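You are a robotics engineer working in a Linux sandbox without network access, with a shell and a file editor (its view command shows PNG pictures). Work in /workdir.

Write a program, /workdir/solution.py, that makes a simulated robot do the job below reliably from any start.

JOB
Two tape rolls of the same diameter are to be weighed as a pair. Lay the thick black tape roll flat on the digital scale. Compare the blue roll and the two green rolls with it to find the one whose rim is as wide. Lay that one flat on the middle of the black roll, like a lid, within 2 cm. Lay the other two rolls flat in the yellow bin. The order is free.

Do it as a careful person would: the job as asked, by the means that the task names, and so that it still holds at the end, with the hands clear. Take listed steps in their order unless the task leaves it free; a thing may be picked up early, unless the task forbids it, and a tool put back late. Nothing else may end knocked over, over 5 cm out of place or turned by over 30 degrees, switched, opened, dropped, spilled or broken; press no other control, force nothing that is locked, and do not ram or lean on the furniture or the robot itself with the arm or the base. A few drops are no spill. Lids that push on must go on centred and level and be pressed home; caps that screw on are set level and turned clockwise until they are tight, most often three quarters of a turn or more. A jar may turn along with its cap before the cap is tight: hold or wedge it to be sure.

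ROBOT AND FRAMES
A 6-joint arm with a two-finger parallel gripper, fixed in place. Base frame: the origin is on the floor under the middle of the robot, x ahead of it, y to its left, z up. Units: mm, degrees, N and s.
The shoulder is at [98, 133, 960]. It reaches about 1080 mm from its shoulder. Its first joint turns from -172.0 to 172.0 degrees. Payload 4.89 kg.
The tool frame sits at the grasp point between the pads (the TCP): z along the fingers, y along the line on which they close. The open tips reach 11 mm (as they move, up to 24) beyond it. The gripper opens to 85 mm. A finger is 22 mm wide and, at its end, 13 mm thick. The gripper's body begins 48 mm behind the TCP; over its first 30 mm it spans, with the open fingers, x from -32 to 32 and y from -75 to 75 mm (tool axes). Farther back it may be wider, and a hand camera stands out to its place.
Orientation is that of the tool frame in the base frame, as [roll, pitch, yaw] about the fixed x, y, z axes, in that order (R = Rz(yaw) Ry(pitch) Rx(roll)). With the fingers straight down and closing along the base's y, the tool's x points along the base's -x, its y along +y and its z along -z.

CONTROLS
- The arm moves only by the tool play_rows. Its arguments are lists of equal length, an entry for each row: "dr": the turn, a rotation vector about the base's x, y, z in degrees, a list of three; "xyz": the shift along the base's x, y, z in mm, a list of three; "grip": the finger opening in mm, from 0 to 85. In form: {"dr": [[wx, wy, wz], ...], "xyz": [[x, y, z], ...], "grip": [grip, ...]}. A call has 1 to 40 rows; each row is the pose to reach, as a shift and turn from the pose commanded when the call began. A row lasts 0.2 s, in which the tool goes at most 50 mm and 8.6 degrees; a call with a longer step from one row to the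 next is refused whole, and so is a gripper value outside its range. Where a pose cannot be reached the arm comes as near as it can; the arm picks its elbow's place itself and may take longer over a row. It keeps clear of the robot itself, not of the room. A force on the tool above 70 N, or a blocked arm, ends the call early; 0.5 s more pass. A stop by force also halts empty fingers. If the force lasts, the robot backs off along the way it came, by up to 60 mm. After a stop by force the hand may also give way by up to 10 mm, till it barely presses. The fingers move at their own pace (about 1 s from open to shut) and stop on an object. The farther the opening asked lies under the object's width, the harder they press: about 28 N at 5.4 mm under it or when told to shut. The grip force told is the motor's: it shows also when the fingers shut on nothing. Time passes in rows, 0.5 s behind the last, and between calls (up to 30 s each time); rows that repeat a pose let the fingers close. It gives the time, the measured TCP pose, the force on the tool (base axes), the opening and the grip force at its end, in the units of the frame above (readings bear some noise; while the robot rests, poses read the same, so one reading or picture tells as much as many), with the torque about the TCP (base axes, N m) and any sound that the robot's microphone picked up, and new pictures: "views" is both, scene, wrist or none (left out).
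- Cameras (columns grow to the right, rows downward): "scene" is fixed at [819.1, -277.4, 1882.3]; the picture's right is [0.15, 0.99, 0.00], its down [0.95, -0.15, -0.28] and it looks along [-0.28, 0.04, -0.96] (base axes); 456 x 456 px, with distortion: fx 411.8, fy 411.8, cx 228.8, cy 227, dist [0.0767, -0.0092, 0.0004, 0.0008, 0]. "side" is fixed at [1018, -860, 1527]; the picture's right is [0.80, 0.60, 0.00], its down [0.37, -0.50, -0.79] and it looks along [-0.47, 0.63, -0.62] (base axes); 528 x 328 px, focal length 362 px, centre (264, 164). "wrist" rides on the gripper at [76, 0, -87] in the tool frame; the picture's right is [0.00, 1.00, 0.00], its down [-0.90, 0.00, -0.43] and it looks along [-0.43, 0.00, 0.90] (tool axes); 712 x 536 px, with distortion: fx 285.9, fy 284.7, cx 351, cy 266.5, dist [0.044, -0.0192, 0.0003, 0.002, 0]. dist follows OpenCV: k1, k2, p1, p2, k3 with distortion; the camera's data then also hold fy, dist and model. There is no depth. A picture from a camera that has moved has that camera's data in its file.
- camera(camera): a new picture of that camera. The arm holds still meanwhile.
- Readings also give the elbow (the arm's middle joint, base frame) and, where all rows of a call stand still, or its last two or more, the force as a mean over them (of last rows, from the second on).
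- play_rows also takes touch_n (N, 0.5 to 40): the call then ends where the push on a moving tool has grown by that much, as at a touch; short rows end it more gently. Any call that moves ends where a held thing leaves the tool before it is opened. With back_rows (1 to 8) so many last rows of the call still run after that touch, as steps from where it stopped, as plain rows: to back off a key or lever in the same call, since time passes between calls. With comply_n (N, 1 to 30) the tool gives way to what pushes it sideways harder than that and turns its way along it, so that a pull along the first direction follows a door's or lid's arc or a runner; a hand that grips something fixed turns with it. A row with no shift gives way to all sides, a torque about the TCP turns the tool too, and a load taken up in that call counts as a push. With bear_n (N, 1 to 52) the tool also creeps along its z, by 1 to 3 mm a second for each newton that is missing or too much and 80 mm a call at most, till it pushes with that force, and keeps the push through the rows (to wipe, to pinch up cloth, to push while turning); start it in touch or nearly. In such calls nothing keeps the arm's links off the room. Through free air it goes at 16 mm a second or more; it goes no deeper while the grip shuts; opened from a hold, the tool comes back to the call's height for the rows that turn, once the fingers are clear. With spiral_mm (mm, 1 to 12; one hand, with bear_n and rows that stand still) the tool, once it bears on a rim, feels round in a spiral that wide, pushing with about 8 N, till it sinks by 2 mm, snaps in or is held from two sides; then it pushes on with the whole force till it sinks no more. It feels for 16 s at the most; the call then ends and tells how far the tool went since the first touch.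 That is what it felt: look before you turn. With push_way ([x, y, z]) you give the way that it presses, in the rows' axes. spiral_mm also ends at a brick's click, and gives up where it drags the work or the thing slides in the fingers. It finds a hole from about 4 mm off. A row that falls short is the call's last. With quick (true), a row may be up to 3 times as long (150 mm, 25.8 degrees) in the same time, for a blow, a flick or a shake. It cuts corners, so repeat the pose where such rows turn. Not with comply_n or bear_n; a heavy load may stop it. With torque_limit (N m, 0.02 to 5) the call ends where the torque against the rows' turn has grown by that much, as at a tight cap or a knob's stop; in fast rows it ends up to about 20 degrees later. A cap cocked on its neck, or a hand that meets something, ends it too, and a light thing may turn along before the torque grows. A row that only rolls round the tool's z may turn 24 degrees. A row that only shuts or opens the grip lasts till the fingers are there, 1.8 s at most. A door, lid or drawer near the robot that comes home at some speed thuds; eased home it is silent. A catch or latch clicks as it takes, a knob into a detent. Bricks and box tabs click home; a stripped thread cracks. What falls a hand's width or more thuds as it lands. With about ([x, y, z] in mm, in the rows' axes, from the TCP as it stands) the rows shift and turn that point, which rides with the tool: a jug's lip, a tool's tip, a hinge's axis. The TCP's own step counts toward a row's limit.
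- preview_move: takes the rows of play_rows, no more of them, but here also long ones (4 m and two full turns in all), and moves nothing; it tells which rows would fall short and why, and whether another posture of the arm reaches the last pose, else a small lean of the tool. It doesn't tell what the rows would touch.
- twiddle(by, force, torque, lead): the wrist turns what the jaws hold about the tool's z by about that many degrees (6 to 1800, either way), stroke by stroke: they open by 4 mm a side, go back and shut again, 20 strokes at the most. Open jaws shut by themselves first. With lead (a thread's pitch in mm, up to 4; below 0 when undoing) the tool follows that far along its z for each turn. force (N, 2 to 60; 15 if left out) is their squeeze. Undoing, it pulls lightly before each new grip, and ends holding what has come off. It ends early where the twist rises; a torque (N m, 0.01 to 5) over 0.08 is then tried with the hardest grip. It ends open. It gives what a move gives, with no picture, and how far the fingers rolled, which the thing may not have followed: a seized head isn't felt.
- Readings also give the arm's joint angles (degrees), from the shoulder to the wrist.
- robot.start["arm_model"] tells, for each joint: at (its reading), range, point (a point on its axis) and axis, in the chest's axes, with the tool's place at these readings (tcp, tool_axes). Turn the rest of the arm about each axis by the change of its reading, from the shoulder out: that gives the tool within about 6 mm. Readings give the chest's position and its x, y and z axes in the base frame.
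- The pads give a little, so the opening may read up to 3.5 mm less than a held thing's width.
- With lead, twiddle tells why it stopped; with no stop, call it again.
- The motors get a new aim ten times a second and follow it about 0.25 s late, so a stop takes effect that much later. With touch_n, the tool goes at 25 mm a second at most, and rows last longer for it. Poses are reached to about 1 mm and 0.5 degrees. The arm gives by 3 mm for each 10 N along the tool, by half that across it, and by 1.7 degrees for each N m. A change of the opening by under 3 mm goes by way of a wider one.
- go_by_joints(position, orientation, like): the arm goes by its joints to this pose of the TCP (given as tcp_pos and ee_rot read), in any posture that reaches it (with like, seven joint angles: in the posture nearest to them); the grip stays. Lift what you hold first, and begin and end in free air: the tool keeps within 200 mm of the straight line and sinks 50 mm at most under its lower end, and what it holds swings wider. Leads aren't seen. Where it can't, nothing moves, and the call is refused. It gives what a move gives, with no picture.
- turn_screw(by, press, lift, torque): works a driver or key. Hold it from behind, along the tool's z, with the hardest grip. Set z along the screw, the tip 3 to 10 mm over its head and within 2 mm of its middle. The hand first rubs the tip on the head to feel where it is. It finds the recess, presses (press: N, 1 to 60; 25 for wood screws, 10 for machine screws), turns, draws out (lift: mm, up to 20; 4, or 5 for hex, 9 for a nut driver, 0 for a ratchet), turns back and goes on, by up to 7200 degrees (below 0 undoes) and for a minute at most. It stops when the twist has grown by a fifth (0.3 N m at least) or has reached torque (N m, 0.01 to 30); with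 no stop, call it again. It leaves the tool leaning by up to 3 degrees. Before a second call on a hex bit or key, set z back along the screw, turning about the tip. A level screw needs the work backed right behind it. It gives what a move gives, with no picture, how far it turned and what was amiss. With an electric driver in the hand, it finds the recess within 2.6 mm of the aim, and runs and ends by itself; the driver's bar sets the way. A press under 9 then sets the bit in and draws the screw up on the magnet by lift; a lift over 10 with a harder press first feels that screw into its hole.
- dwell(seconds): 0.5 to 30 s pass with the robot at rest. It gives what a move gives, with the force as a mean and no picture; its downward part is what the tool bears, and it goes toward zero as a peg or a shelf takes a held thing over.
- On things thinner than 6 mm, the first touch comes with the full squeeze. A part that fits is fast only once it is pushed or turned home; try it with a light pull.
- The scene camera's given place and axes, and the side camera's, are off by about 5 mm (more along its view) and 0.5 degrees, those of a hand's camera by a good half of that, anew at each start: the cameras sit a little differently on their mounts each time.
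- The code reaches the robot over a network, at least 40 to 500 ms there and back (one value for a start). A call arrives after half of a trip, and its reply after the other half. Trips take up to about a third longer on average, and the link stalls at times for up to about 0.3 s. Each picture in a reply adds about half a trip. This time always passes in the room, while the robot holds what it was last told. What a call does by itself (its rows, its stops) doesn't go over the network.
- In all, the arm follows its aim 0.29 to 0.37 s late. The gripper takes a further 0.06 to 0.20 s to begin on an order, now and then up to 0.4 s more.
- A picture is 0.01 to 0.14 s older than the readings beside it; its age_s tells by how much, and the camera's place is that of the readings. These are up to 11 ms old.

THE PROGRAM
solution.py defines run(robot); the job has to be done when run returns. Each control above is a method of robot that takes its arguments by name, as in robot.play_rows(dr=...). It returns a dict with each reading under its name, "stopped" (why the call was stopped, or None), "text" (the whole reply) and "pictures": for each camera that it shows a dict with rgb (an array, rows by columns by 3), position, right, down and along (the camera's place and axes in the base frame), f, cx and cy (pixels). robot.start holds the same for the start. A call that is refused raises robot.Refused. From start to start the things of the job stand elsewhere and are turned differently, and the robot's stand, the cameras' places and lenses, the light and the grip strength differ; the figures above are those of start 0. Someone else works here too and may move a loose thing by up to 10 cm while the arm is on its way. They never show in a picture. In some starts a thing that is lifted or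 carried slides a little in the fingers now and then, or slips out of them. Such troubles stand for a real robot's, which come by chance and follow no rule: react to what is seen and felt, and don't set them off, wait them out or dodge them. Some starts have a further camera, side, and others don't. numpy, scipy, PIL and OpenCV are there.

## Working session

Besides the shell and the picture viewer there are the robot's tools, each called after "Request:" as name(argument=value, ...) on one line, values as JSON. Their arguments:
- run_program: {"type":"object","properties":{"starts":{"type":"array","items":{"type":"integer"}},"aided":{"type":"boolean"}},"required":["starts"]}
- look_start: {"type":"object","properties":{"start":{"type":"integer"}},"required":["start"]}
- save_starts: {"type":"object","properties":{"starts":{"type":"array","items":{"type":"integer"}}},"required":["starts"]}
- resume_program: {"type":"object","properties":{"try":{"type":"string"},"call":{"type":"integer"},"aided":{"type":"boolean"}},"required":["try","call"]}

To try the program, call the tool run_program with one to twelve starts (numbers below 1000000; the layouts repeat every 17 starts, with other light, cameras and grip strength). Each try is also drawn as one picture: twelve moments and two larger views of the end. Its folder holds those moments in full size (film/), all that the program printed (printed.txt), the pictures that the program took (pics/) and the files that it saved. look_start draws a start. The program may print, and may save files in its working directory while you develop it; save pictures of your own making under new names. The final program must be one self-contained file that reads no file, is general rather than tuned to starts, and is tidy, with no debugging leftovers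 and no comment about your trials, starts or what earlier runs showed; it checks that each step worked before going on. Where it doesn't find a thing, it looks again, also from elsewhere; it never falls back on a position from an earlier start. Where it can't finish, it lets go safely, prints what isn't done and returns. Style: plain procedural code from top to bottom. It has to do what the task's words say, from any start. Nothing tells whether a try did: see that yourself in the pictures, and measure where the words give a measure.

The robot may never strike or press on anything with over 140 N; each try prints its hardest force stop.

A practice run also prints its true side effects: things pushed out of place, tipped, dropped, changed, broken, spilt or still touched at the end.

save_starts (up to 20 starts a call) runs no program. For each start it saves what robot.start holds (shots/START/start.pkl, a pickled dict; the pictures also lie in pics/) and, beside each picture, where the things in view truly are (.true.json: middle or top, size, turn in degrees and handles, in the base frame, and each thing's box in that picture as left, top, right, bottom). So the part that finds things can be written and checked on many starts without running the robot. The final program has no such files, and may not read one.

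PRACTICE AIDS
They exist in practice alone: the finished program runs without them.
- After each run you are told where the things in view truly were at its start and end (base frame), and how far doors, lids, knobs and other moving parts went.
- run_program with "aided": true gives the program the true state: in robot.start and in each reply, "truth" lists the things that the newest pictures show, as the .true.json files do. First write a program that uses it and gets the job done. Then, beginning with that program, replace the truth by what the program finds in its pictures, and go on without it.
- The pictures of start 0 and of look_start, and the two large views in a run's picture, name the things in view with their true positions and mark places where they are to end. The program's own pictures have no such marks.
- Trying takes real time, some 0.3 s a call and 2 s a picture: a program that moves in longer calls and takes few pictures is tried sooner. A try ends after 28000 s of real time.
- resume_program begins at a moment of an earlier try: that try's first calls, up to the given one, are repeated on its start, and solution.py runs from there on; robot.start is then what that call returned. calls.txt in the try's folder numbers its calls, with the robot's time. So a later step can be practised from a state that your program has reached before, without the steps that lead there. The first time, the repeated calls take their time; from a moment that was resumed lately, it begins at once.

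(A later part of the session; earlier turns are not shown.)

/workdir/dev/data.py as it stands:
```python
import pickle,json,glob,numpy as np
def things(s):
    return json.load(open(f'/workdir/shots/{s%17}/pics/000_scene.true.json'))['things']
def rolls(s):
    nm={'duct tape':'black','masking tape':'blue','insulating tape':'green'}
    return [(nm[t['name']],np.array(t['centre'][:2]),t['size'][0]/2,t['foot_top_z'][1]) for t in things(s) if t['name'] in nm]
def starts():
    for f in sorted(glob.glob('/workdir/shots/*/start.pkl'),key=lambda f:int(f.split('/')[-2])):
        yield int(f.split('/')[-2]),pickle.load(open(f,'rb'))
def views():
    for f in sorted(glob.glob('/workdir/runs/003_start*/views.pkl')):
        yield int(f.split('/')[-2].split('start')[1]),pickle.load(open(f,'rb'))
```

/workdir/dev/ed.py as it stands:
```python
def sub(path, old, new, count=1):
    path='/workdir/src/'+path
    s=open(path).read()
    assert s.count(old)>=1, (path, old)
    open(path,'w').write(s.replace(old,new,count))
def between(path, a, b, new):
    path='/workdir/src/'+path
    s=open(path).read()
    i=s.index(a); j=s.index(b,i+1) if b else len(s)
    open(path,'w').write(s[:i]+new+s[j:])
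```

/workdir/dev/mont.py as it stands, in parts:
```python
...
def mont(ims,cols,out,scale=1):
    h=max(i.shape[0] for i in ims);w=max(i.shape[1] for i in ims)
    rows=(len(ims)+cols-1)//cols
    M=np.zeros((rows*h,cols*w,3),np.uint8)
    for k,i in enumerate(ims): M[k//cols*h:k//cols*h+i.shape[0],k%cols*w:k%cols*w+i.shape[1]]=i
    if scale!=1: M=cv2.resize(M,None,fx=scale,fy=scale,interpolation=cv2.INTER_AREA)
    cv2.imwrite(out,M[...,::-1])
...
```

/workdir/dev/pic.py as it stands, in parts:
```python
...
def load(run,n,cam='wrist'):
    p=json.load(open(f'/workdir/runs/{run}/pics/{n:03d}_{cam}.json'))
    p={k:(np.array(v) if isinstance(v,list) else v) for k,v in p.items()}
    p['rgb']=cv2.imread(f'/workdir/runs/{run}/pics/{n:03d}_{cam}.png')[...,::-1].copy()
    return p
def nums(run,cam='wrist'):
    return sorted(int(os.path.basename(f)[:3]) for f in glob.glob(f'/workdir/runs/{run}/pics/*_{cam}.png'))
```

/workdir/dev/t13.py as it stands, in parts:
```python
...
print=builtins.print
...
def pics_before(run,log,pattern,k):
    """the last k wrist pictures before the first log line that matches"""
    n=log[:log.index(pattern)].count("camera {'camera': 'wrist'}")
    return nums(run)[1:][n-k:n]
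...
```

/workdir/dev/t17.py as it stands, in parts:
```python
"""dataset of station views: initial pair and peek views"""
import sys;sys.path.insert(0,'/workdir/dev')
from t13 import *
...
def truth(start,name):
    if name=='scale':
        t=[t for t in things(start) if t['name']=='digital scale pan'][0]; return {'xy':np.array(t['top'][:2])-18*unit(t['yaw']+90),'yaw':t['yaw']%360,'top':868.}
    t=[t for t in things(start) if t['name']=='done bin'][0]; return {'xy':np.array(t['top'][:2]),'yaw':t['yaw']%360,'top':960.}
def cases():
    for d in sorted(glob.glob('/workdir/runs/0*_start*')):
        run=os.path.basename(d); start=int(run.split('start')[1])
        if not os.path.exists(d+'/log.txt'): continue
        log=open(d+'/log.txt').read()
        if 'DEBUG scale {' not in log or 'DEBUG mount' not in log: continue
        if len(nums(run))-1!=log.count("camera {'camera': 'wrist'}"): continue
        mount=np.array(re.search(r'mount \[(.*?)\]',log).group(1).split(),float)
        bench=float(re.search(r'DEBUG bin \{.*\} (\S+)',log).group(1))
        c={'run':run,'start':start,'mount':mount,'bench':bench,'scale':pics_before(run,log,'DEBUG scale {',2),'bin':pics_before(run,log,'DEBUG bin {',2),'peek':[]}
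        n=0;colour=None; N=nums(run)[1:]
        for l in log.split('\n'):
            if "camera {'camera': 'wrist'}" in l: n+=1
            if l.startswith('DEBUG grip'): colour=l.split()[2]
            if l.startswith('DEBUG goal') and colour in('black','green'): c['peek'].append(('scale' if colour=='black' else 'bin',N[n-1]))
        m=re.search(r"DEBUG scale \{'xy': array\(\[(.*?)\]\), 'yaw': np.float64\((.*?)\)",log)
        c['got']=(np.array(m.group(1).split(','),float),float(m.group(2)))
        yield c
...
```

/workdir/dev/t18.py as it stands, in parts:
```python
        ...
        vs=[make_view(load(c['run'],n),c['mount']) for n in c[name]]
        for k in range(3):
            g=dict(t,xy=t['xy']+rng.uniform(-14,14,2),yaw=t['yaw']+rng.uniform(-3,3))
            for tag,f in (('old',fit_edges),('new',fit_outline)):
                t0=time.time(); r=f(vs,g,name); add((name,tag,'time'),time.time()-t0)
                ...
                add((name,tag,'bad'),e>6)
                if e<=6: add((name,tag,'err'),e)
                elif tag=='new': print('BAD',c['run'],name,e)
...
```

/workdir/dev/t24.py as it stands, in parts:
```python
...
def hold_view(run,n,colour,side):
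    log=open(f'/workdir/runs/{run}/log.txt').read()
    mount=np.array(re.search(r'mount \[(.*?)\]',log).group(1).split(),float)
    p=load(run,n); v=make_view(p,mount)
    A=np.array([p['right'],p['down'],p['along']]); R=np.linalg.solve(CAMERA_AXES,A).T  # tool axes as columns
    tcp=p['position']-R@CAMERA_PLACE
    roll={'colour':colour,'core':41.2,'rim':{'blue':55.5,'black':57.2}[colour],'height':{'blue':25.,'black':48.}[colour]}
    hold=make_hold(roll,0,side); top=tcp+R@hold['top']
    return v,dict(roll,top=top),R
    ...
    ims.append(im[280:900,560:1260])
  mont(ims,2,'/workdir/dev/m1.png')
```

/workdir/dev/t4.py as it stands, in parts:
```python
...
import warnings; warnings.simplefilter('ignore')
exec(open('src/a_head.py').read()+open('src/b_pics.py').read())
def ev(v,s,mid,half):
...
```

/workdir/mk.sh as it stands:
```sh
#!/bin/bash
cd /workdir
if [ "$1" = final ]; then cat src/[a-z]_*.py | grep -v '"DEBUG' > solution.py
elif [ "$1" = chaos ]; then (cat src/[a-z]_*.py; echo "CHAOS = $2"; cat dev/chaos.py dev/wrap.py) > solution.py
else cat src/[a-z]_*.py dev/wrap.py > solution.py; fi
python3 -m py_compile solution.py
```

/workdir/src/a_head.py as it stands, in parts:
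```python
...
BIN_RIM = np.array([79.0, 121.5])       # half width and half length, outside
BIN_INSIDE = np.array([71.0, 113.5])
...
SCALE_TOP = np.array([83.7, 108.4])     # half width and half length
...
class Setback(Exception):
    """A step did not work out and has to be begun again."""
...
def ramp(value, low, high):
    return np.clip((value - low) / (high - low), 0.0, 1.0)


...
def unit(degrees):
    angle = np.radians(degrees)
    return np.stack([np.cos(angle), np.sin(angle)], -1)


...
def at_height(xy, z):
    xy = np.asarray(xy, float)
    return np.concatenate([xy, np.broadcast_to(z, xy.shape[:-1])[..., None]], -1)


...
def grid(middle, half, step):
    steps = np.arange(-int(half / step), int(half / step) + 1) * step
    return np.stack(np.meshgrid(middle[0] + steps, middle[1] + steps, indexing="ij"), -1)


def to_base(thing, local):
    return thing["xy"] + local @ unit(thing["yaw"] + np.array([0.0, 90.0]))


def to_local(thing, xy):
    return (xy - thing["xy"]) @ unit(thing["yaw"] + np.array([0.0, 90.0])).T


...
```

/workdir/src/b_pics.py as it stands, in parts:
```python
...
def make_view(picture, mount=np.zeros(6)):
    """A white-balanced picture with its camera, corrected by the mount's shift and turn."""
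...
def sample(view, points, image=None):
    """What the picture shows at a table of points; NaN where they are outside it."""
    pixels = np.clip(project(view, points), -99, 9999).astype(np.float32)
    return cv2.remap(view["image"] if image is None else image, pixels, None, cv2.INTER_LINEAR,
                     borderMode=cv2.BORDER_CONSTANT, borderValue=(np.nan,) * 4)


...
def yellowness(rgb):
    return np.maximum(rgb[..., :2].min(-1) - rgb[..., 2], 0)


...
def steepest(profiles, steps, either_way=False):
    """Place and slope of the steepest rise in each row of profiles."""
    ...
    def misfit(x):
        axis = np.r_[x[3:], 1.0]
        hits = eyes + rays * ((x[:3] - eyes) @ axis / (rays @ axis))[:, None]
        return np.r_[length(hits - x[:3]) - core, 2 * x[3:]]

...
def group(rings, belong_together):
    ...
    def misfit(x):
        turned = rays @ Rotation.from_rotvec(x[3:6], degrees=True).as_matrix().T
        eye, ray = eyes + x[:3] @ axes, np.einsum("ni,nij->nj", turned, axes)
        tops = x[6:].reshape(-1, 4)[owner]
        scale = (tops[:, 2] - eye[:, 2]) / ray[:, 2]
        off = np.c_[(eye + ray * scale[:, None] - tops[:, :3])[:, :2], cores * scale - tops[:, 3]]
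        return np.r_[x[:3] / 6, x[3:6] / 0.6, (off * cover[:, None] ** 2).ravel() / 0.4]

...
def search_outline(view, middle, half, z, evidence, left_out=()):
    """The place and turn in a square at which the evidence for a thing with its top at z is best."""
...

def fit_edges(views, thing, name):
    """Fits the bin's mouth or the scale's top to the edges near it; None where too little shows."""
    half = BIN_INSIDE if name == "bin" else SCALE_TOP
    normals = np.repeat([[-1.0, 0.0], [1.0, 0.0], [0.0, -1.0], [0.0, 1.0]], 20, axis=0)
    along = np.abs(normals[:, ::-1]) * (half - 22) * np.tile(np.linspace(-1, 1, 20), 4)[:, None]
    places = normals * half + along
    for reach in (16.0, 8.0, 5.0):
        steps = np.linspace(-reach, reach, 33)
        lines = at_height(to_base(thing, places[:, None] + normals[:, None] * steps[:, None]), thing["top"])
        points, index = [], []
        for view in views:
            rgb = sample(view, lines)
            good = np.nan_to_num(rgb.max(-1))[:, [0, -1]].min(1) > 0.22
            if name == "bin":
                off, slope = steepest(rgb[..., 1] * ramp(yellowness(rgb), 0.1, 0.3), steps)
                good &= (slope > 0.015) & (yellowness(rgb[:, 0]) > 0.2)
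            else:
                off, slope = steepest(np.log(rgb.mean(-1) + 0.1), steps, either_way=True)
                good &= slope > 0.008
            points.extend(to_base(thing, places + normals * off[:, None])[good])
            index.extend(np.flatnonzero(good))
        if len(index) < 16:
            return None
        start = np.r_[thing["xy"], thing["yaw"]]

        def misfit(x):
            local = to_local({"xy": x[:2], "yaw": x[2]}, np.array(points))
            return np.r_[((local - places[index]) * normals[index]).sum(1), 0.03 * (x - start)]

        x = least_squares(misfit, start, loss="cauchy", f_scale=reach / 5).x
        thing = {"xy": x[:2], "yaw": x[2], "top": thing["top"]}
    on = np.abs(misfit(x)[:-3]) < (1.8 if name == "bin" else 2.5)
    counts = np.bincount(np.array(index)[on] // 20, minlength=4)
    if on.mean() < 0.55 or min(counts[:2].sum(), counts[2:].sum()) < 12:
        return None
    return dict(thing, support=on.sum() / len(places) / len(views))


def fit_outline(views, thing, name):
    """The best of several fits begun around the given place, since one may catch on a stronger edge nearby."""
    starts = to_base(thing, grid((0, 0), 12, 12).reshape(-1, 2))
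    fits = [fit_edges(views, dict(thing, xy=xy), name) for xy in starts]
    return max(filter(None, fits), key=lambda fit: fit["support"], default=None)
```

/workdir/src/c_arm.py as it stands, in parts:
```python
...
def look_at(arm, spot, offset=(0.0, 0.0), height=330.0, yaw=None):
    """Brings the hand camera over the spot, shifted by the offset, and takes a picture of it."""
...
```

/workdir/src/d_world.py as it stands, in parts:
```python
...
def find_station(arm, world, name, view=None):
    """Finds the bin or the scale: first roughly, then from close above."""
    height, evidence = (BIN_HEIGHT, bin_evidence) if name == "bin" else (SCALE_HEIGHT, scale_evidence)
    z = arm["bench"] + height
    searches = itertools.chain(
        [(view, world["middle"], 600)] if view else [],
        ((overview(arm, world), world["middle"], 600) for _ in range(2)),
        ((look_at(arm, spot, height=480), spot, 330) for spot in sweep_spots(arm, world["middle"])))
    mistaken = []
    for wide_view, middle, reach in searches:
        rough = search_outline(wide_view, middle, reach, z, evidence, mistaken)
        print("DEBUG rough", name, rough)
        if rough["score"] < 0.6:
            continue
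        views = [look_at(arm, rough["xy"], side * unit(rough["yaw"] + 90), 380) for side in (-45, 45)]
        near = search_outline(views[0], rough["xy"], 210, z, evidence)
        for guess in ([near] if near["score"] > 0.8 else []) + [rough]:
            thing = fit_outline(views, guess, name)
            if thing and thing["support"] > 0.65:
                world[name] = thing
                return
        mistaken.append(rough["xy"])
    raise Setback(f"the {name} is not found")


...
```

```bash
cd /workdir && grep -v '^#' runs/020_start213/log.txt | head -20 | cut -c1-170; grep -h "DEBUG scale {\|DEBUG bin {" runs/020*/log.txt | sed 's/.*DEBUG \([a-z]*\).*support.: np.float64(\([0-9.]*\)).*/\1 \2/' | tr '\n' ' '; cat > dev/t27.py <<'EOF'
import sys;sys.path.insert(0,'/workdir/dev')
from t17 import *
run='020_start213'; log=open(f'/workdir/runs/{run}/log.txt').read()
mount=np.array(re.search(r'mount \[(.*?)\]',log).group(1).split(),float)
k=log[:log.index('DEBUG rough')].count("camera {'camera': 'wrist'}"); ns=nums(run)[1:][k:k+2]; print(ns)
t=truth(213,'bin'); vs=[make_view(load(run,n),mount) for n in ns]
print(fit_edges(vs,t,'bin'),fit_outline(vs,t,'bin'))
ims=[cv2.resize(load(run,nums(run,'scene')[1],'scene')['rgb'],(536,536))]+[v['picture']['rgb'] for v in vs]
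mont(ims,3,'/workdir/dev/m1.png',0.9)
EOF
python3 dev/t27.py
```

```text
DEBUG mount [ 0.01  1.75 -1.95 -0.07  0.33  0.34] [5, 4, 5, 5]
Rims: black 115 mm, blue 113 mm, green 62 mm, green 62 mm
DEBUG rough bin {'xy': array([ 511.99805917, -605.31957784]), 'yaw': 56.0, 'top': np.float64(961.1752911853052), 'score': np.float32(1.0)}
DEBUG rough bin {'xy': array([ 643.62269221, -424.815637  ]), 'yaw': 224.0, 'top': np.float64(961.1752911853052), 'score': np.float32(0.025841821)}
DEBUG rough bin {'xy': array([ 643.62269221, -424.815637  ]), 'yaw': 224.0, 'top': np.float64(961.1752911853052), 'score': np.float32(0.02585577)}
DEBUG rough bin {'xy': array([ 742.79217712, -547.49159915]), 'yaw': 56.0, 'top': np.float64(961.1752911853052), 'score': np.float32(0.029091462)}
DEBUG rough bin {'xy': array([ 731.21295617, -610.27659159]), 'yaw': 44.0, 'top': np.float64(961.1752911853052), 'score': np.float32(0.016653806)}
DEBUG rough bin {'xy': array([ 545.05503047, -555.21664358]), 'yaw': 56.0, 'top': np.float64(961.1752911853052), 'score': np.float32(0.055930827)}
DEBUG rough bin {'xy': array([ 640.00986144, -831.93084875]), 'yaw': 184.0, 'top': np.float64(961.1752911853052), 'score': np.float32(0.006709439)}
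DEBUG rough bin {'xy': array([ 755.73922407, -562.0320193 ]), 'yaw': 96.0, 'top': np.float64(961.1752911853052), 'score': np.float32(0.017870186)}
DEBUG rough bin {'xy': array([ 642.76472618, -432.79182132]), 'yaw': 280.0, 'top': np.float64(961.1752911853052), 'score': np.float32(0.014113106)}
DEBUG rough bin {'xy': array([ 448.4899206 , -195.34806153]), 'yaw': 340.0, 'top': np.float64(961.1752911853052), 'score': np.float32(0.0006503636)}
DEBUG rough bin {'xy': array([ 763.5199379 , -567.31587182]), 'yaw': 136.0, 'top': np.float64(961.1752911853052), 'score': np.float32(0.019249432)}
DEBUG rough bin {'xy': array([ 617.79408852, -635.7543485 ]), 'yaw': 0.0, 'top': np.float64(961.1752911853052), 'score': np.float32(0.13273719)}
DEBUG rough bin {'xy': array([ 544.86931388, -224.64085817]), 'yaw': 28.0, 'top': np.float64(961.1752911853052), 'score': np.float32(5.048116e-05)}
Setback: the bin is not found.
DEBUG rough bin {'xy': array([ 511.99805917, -605.31957784]), 'yaw': 56.0, 'top': np.float64(961.1752911853052), 'score': np.float32(1.0)}
DEBUG rough bin {'xy': array([ 643.62269221, -424.815637  ]), 'yaw': 224.0, 'top': np.float64(961.1752911853052), 'score': np.float32(0.02586021)}
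DEBUG rough bin {'xy': array([ 800.3650913, -561.215125 ]), 'yaw': 44.0, 'top': np.float64(961.1752911853052), 'score': np.float32(0.02592834)}
DEBUG rough bin {'xy': array([ 742.79217712, -547.49159915]), 'yaw': 56.0, 'top': np.float64(961.1752911853052), 'score': np.float32(0.029949209)}
bin 0.875 scale 0.9875 bin 1.0 scale 1.0 bin 0.85 scale 0.96875 bin 1.0 scale 0.99375 bin 0.9875 scale 1.0 bin 1.0 scale 1.0 bin 1.0 scale 0.9625 bin 1.0 scale 1.0 bin 1.0 scale 1.0 bin 1.0 scale 1.0 bin 1.0 scale 1.0 [19, 21]
{'xy': array([ 511.35764829, -607.11456108]), 'yaw': np.float64(235.240539606454), 'top': 960.0, 'support': np.float64(0.5)} {'xy': array([ 511.39576167, -607.13368332]), 'yaw': np.float64(235.27237627771748), 'top': 960.0, 'support': np.float64(0.5)}
```

View /workdir/dev/m1.png

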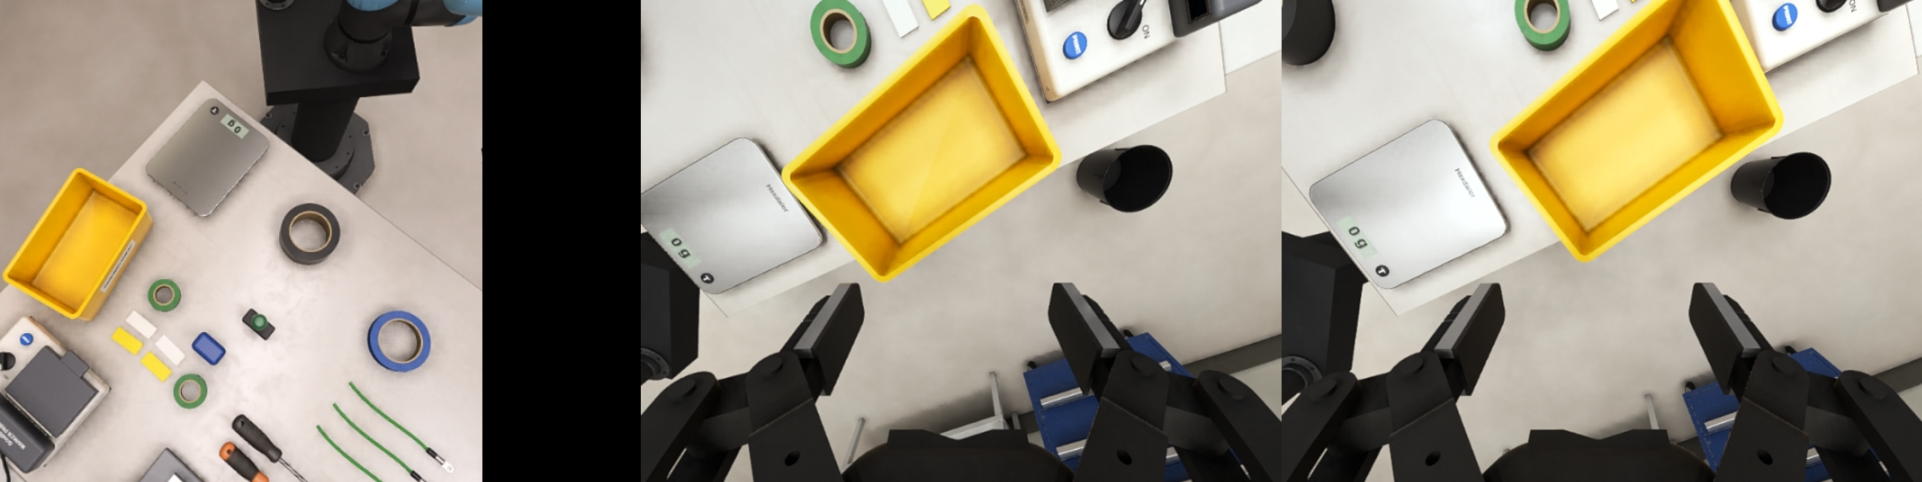

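```bash
cd /workdir && cat > dev/t28.py <<'EOF'
import sys,inspect;sys.path.insert(0,'/workdir/dev')
from t17 import *
src=inspect.getsource(S.fit_edges).replace("    on = np.abs(","    r=misfit(x)[:-3]; I=np.array(index)//20; INFO.append(([int((I==k).sum()) for k in range(4)],[round(float(np.median(r[I==k])),1) for k in range(4)]))\n    on = np.abs(")
S.INFO=[]; exec(src,S.__dict__)
for d in sorted(glob.glob('runs/02*')+glob.glob('runs/019*')):
    run=os.path.basename(d); start=int(run.split('start')[1]); log=open(d+'/log.txt').read()
    mount=np.array(re.search(r'mount \[(.*?)\]',log).group(1).split(),float)
    if 'DEBUG rough' in log:
        k=log[:log.index('DEBUG rough')].count("camera {'camera': 'wrist'}"); ns=nums(run)[1:][k:k+2]
    else: ns=pics_before(run,log,'DEBUG bin {',2)
    t=truth(start,'bin'); t['top']=float(re.search(r"'top': np.float64\((.*?)\)",log).group(1)); vs=[make_view(load(run,n),mount) for n in ns]
    r=S.fit_edges(vs,t,'bin'); print(run,round(t['top'],1),mount[2],r['support'],S.INFO[-1])
EOF
python3 dev/t28.py
```

```text
019_start200 960.1 -6.78 0.89375 ([40, 40, 40, 40], [-0.4, -0.3, -0.9, -0.2])
019_start201 961.0 -3.47 1.0 ([40, 40, 40, 40], [0.1, 0.2, -0.0, -0.0])
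019_start202 960.9 0.38 0.96875 ([40, 39, 40, 36], [0.7, 0.9, 0.6, 1.6])
019_start203 960.6 -0.98 0.96875 ([40, 39, 36, 40], [0.3, 0.3, 0.3, 0.1])
019_start204 959.8 -1.28 0.9375 ([40, 40, 40, 40], [-0.2, -0.2, -0.5, -0.3])
019_start205 959.9 5.53 1.0 ([40, 40, 40, 40], [0.3, 0.3, 0.1, 0.1])
019_start206 960.8 -0.79 1.0 ([40, 40, 40, 40], [0.4, 0.4, 0.3, 0.3])
019_start207 960.7 -3.61 0.9375 ([40, 40, 35, 35], [0.8, 0.8, 0.9, 0.9])
019_start208 960.1 1.26 0.825 ([40, 40, 29, 24], [0.2, 0.3, 0.2, 0.3])
019_start209 959.8 -3.02 0.99375 ([40, 40, 39, 40], [-0.0, -0.1, -0.2, -0.4])
019_start210 959.4 -0.4 1.0 ([40, 40, 40, 40], [0.1, 0.1, -0.1, -0.1])
019_start215 960.1 -1.03 0.91875 ([38, 40, 29, 40], [0.7, 0.6, 1.2, 0.4])
020_start204 959.0 0.49 0.875 ([40, 40, 40, 40], [-0.5, -0.5, -0.9, -0.5])
020_start211 959.6 1.23 1.0 ([40, 40, 40, 40], [0.4, 0.4, 0.3, 0.3])
020_start212 960.4 -3.08 0.8375 ([40, 39, 40, 40], [0.6, 1.5, 2.2, 0.6])Traceback (most recent call last):
  File "/workdir/dev/t28.py", line 12, in <module>
    r=S.fit_edges(vs,t,'bin'); print(run,round(t['top'],1),mount[2],r['support'],S.INFO[-1])
                                                                    ~^^^^^^^^^^^
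TypeError: 'NoneType' object is not subscriptable
```

```bash
cd /workdir && sed -i "s/r\['support'\]/r and r['support']/" dev/t28.py && python3 dev/t28.py | tail -11 | head -3; grep "DEBUG located\|DEBUG mount" runs/020_start212/log.txt | head -3; cat > dev/t29.py <<'EOF'
import sys;sys.path.insert(0,'/workdir/dev')
from t17 import *
run='020_start213'; log=open(f'/workdir/runs/{run}/log.txt').read()
mount=np.array(re.search(r'mount \[(.*?)\]',log).group(1).split(),float)
t=truth(213,'bin'); ims=[]
for n in (19,21):
    v=make_view(load(run,n),mount)
    im=(np.clip(np.nan_to_num(sample(v,at_height(to_base(t,grid((0,0),140,0.35)),960.))),0,1.25)*200).astype(np.uint8).copy()
    for h in (BIN_INSIDE,BIN_RIM):
        cv2.polylines(im,[(h*np.array([[1,1],[-1,1],[-1,-1],[1,-1.]])/.35+400).astype(np.int32)[:,::-1].copy()],True,(0,0,255))
    ims.append(im[130:670])
mont(ims,2,'/workdir/dev/m1.png')
EOF
python3 dev/t29.py
```

```text
020_start211 959.6 1.23 1.0 ([40, 40, 40, 40], [0.4, 0.4, 0.3, 0.3])
020_start212 960.4 -3.08 0.8375 ([40, 39, 40, 40], [0.6, 1.5, 2.2, 0.6])
020_start213 961.2 -1.95 None ([38, 40, 40, 39], [2.7, 0.4, 0.4, 3.5])
DEBUG mount [ 0.43  1.89 -3.08  0.13  0.11 -0.44] [5, 5, 5, 4]
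DEBUG located black [ 427.6 -195.   899.9] tilt 0.1 cover 1.00
DEBUG located black [ 432.8 -191.6  899.7] tilt 0.5 cover 1.00
```

View /workdir/dev/m1.png

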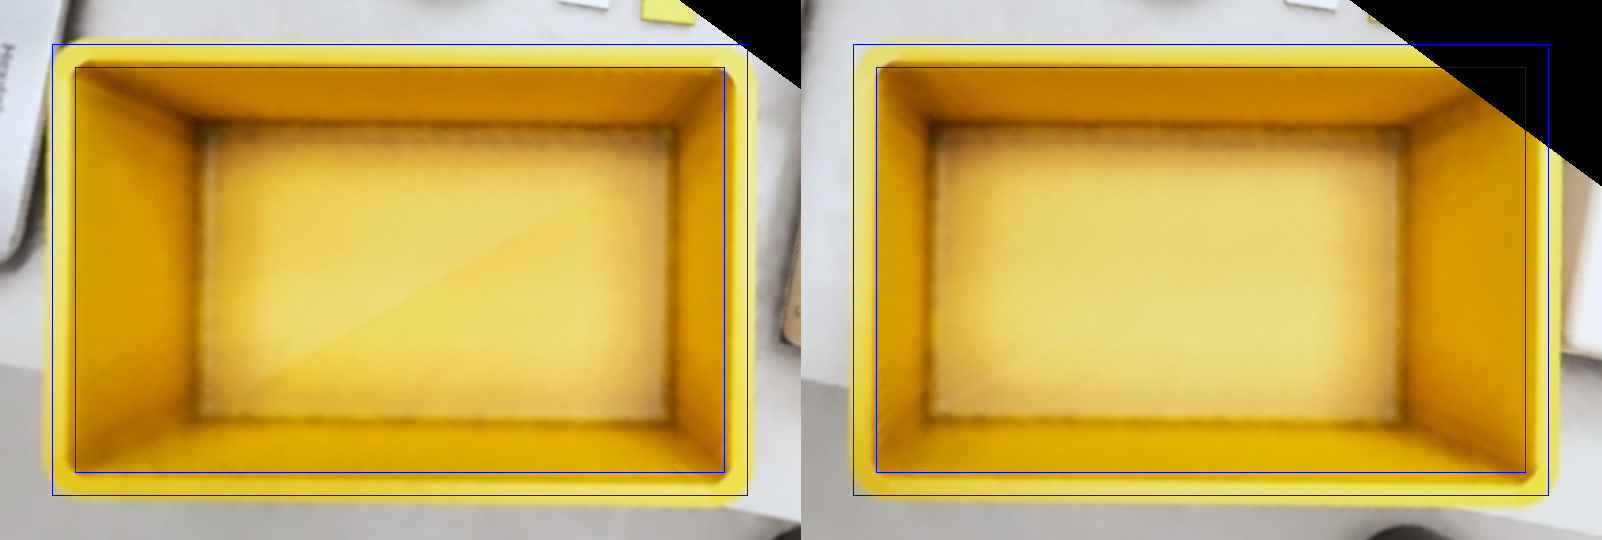

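```bash
cd /workdir && python3 - <<'EOF'
import sys;sys.path.insert(0,'dev')
from ed import *
between('b_pics.py','def fit_edges','def fit_outline','''def fit_edges(views, thing, name):
    """Fits place, turn and size of the bin's mouth or the scale's top to the edges; None where too little shows."""
    half = BIN_INSIDE if name == "bin" else SCALE_TOP
    normals = np.repeat([[-1.0, 0.0], [1.0, 0.0], [0.0, -1.0], [0.0, 1.0]], 20, axis=0)
    along = np.abs(normals[:, ::-1]) * (half - 22) * np.tile(np.linspace(-1, 1, 20), 4)[:, None]
    places = normals * half + along
    for reach in (16.0, 8.0, 6.0):
        steps = np.linspace(-reach, reach, 33)
        lines = at_height(to_base(thing, places[:, None] + normals[:, None] * steps[:, None]), thing["top"])
        points, index = [], []
        for view in views:
            rgb = sample(view, lines)
            good = np.nan_to_num(rgb.max(-1))[:, [0, -1]].min(1) > 0.22
            if name == "bin":
                off, slope = steepest(rgb[..., 1] * ramp(yellowness(rgb), 0.1, 0.3), steps)
                good &= (slope > 0.015) & (yellowness(rgb[:, 0]) > 0.2)
            else:
                off, slope = steepest(np.log(rgb.mean(-1) + 0.1), steps, either_way=True)
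                good &= slope > 0.008
            points.extend(to_base(thing, places + normals * off[:, None])[good])
            index.extend(np.flatnonzero(good))
        if len(index) < 16:
            return None
        start = np.r_[thing["xy"], thing["yaw"], 0.0]

        def misfit(x):
            local = to_local({"xy": x[:2], "yaw": x[2]}, np.array(points))
            off = ((local - places[index] * (1 + x[3] / 100)) * normals[index]).sum(1)
            return np.r_[off, (x - start) * [0.03, 0.03, 0.03, 0.5]]

        x = least_squares(misfit, start, bounds=(start - [50, 50, 20, 3.5], start + [50, 50, 20, 3.5]),
                          loss="cauchy", f_scale=reach / 5).x
        thing = {"xy": x[:2], "yaw": x[2], "top": thing["top"]}
    on = np.abs(misfit(x)[:-4]) < (1.8 if name == "bin" else 2.2)
    counts = np.bincount(np.array(index)[on] // 40, minlength=2)
    if on.mean() < 0.55 or counts.min() < 12:
        return None
    return dict(thing, support=on.sum() / len(places) / len(views))


''')
between('d_world.py','    mistaken = []','    raise Setback(f"the {name} is not found")','''    mistaken = []
    for count, (wide_view, middle, reach) in enumerate(searches):
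        rough = search_outline(wide_view, middle, reach, z, evidence, mistaken)
        print("DEBUG rough", name, rough)
        if rough["score"] < 0.6:
            continue
        views = [look_at(arm, rough["xy"], side * unit(rough["yaw"] + 90 + 50 * count), 380) for side in (-45, 45)]
        near = search_outline(views[0], rough["xy"], 210, z, evidence)
        for guess in ([near] if near["score"] > 0.8 else []) + [rough]:
            thing = fit_outline(views, guess, name)
            if thing and guess["score"] + thing["support"] > 1.4:
                world[name] = thing
                return
        if rough["score"] < 0.85:
            mistaken.append(rough["xy"])
''')
s=open('dev/t17.py').read()
s=s.replace("'scale':pics_before(run,log,'DEBUG scale {',2)","'scale':pics_before(run,log,'DEBUG scale {',2)").replace("if 'DEBUG scale {' not in log or","if run=='019_start204' or 'DEBUG scale {' not in log or")
open('dev/t17.py','w').write(s)
EOF
./mk.sh; python3 dev/t17.py >/dev/null; python3 dev/t27.py; sed -i "s/for tag,f in (('old',fit_edges),('new',fit_outline))/for tag,f in (('new',fit_outline),)/; s/for k in range(3):/for k in range(2):/; s/if e<=6: add((name,tag,'err'),e)/if e<=6: add((name,tag,'err'),e); add((name,tag,'lack'),1-r['support'])/" dev/t18.py; (OMP_NUM_THREADS=1 python3 dev/t18.py 0 > /tmp/a0 & OMP_NUM_THREADS=1 python3 dev/t18.py 1 > /tmp/a1; wait); cat /tmp/a0 /tmp/a1
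```

```text
[19, 21]
{'xy': array([ 514.17527851, -607.19887133]), 'yaw': np.float64(235.3109464108341), 'top': 960.0, 'support': np.float64(0.98125)} {'xy': array([ 514.17650979, -607.19917515]), 'yaw': np.float64(235.31126300696965), 'top': 960.0, 'support': np.float64(0.98125)}
missed 020_start212 scale 61 [ 0. 76.]
('bin', 'new', 'bad') 70 0.0 0.0
('bin', 'new', 'err') 70 0.913 2.41
('bin', 'new', 'false alarm') 54 0.0 0.0
('bin', 'new', 'lack') 70 0.025 0.16
('bin', 'new', 'missed shift') 54 0.0 0.0
('bin', 'new', 'time') 70 0.494 0.68
('scale', 'new', 'bad') 70 0.0 0.0
('scale', 'new', 'err') 70 1.18 3.1
('scale', 'new', 'false alarm') 29 0.0 0.0
('scale', 'new', 'lack') 70 0.016 0.07
('scale', 'new', 'missed shift') 29 0.034 1.0
('scale', 'new', 'time') 70 0.591 0.83
missed 019_start205 scale 46 [-51.   0.]
('bin', 'new', 'bad') 68 0.0 0.0
('bin', 'new', 'err') 68 0.869 1.85
('bin', 'new', 'false alarm') 52 0.0 0.0
('bin', 'new', 'lack') 68 0.036 0.21
('bin', 'new', 'missed shift') 52 0.0 0.0
('bin', 'new', 'time') 68 0.471 0.73
('scale', 'new', 'bad') 68 0.0 0.0
('scale', 'new', 'err') 68 1.132 2.31
('scale', 'new', 'false alarm') 28 0.0 0.0
('scale', 'new', 'lack') 68 0.011 0.06
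('scale', 'new', 'missed shift') 28 0.036 1.0
('scale', 'new', 'time') 68 0.555 0.9
```

```bash
cd /workdir && for s in 204 212 216 217 219 220; do echo "== $s"; grep -v '^#' runs/020_start$s/log.txt | grep -B3 -A2 "Setback" | grep -v "at grip\|DEBUG width\|^--" | sed 's/DEBUG //; s/np.float64//g; s/array//g; s/[][()]//g; s/  */ /g' | cut -c1-100 | tr '\n' '|'; echo; done; grep -c unknown runs/020*/log.txt | tr '\n' ' '; grep -h "DEBUG grip" runs/020*/log.txt | awk '{print $NF}' | sort -n | head -5 | tr '\n' ' '
```

```text
== 204
in hand -1.7 -2.6 -31.2 tilt 7.3 cover 0.67|in hand unknown|Setback: the black roll has slid in the fingers.|down 0.1 -0.3 19.8 sag 22.7 True|located black 508.9 -226.1 895.8 tilt 0.3 cover 1.00|hover -0.3, -0.3, -0.9|Setback: the black roll slipped out of the fingers.|located black 508.8 -225.7 895.7 tilt 0.3 cover 1.00|grip black hold lean 0 side 47 yaw 0 lean 0 room 81.0|hover 87.2, -23.1, -1.1|Setback: the black roll does not show where it was.|located black 596.6 -248.7 895.6 tilt 0.1 cover 1.00|grip black hold lean 0 side 47 yaw 0 lean 0 room 42.3|hover 0.7, 0.5, -0.8|Setback: the blue roll slipped out of the fingers.|located blue 680.9 22.9 873. tilt 0.2 cover 1.00|grip blue hold lean 0 side 46 yaw 210 lean 0 room 14.5|in hand 0.2 0.9 -12.6 tilt 1.7 cover 1.00|Setback: the green roll has slid in the fingers.|down 0.6 -0.3 -1.4 sag 1.0 True|located green 805.6 -209.9 867.6 tilt 1.2 cover 1.00|
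== 212
hover -0.3, -0.7, 0. |Setback: the black roll slipped out of the fingers.|located black 432.8 -191.6 899.7 tilt 0.5 cover 1.00|grip black hold lean 0 side 47 yaw 0 lean 0 room 76.7|hover 0.3, -0.9, -0.7|Setback: the green roll slipped out of the fingers.|located green 638.6 -422.5 870.6 tilt 1.3 cover 1.00|grip green hold lean 14 side 0 yaw 70 lean 14 room 20.4|
== 216
hover 1.2, 0.7, -0.5|Setback: the fingers did not get the blue roll.|located blue 857.4 -21.2 875.6 tilt 0.5 cover 1.00|located blue 857. -21.1 875.4 tilt 0.3 cover 1.00|
== 217
hover -0.5, -0.1, -0.7|Setback: the green roll slipped out of the fingers.|located green 733.7 -211.3 867.7 tilt 0.4 cover 1.00|grip green hold lean 14 side 0 yaw 230 lean 14 room 12.5|in hand -1.1 -0.4 -11.9 tilt 2.0 cover 1.00|Setback: the green roll has slid in the fingers.|down 1. -0.4 -0.8 sag 1.0 True|located green 734.1 -211.6 867.9 tilt 0.7 cover 1.00|
== 219
located black 520.6 -327.1 898.2 tilt 0.0 cover 1.00|grip black hold lean 0 side -47 yaw -35 lean 0 room 39.3|hover -30.4, 85.7, -0.4|Setback: the black roll does not show where it was.|located black 491.5 -242.8 898.1 tilt 0.1 cover 1.00|grip black hold lean 0 side -47 yaw -10 lean 0 room 41.3|
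== 220
in hand 0.2 0.5 -0.7 tilt 0.2 cover 0.81|Setback: the blue roll slipped out of the fingers.|located blue 556. -273.3 874.4 tilt 0.2 cover 1.00|located blue 556.2 -273.2 874.3 tilt 0.2 cover 1.00|
runs/020_start204/log.txt:1 runs/020_start211/log.txt:0 runs/020_start212/log.txt:0 runs/020_start213/log.txt:0 runs/020_start214/log.txt:0 runs/020_start216/log.txt:0 runs/020_start217/log.txt:0 runs/020_start218/log.txt:0 runs/020_start219/log.txt:0 runs/020_start220/log.txt:0 runs/020_start221/log.txt:0 runs/020_start222/log.txt:0 4.2 4.7 7.2 8.0 10.3 
```

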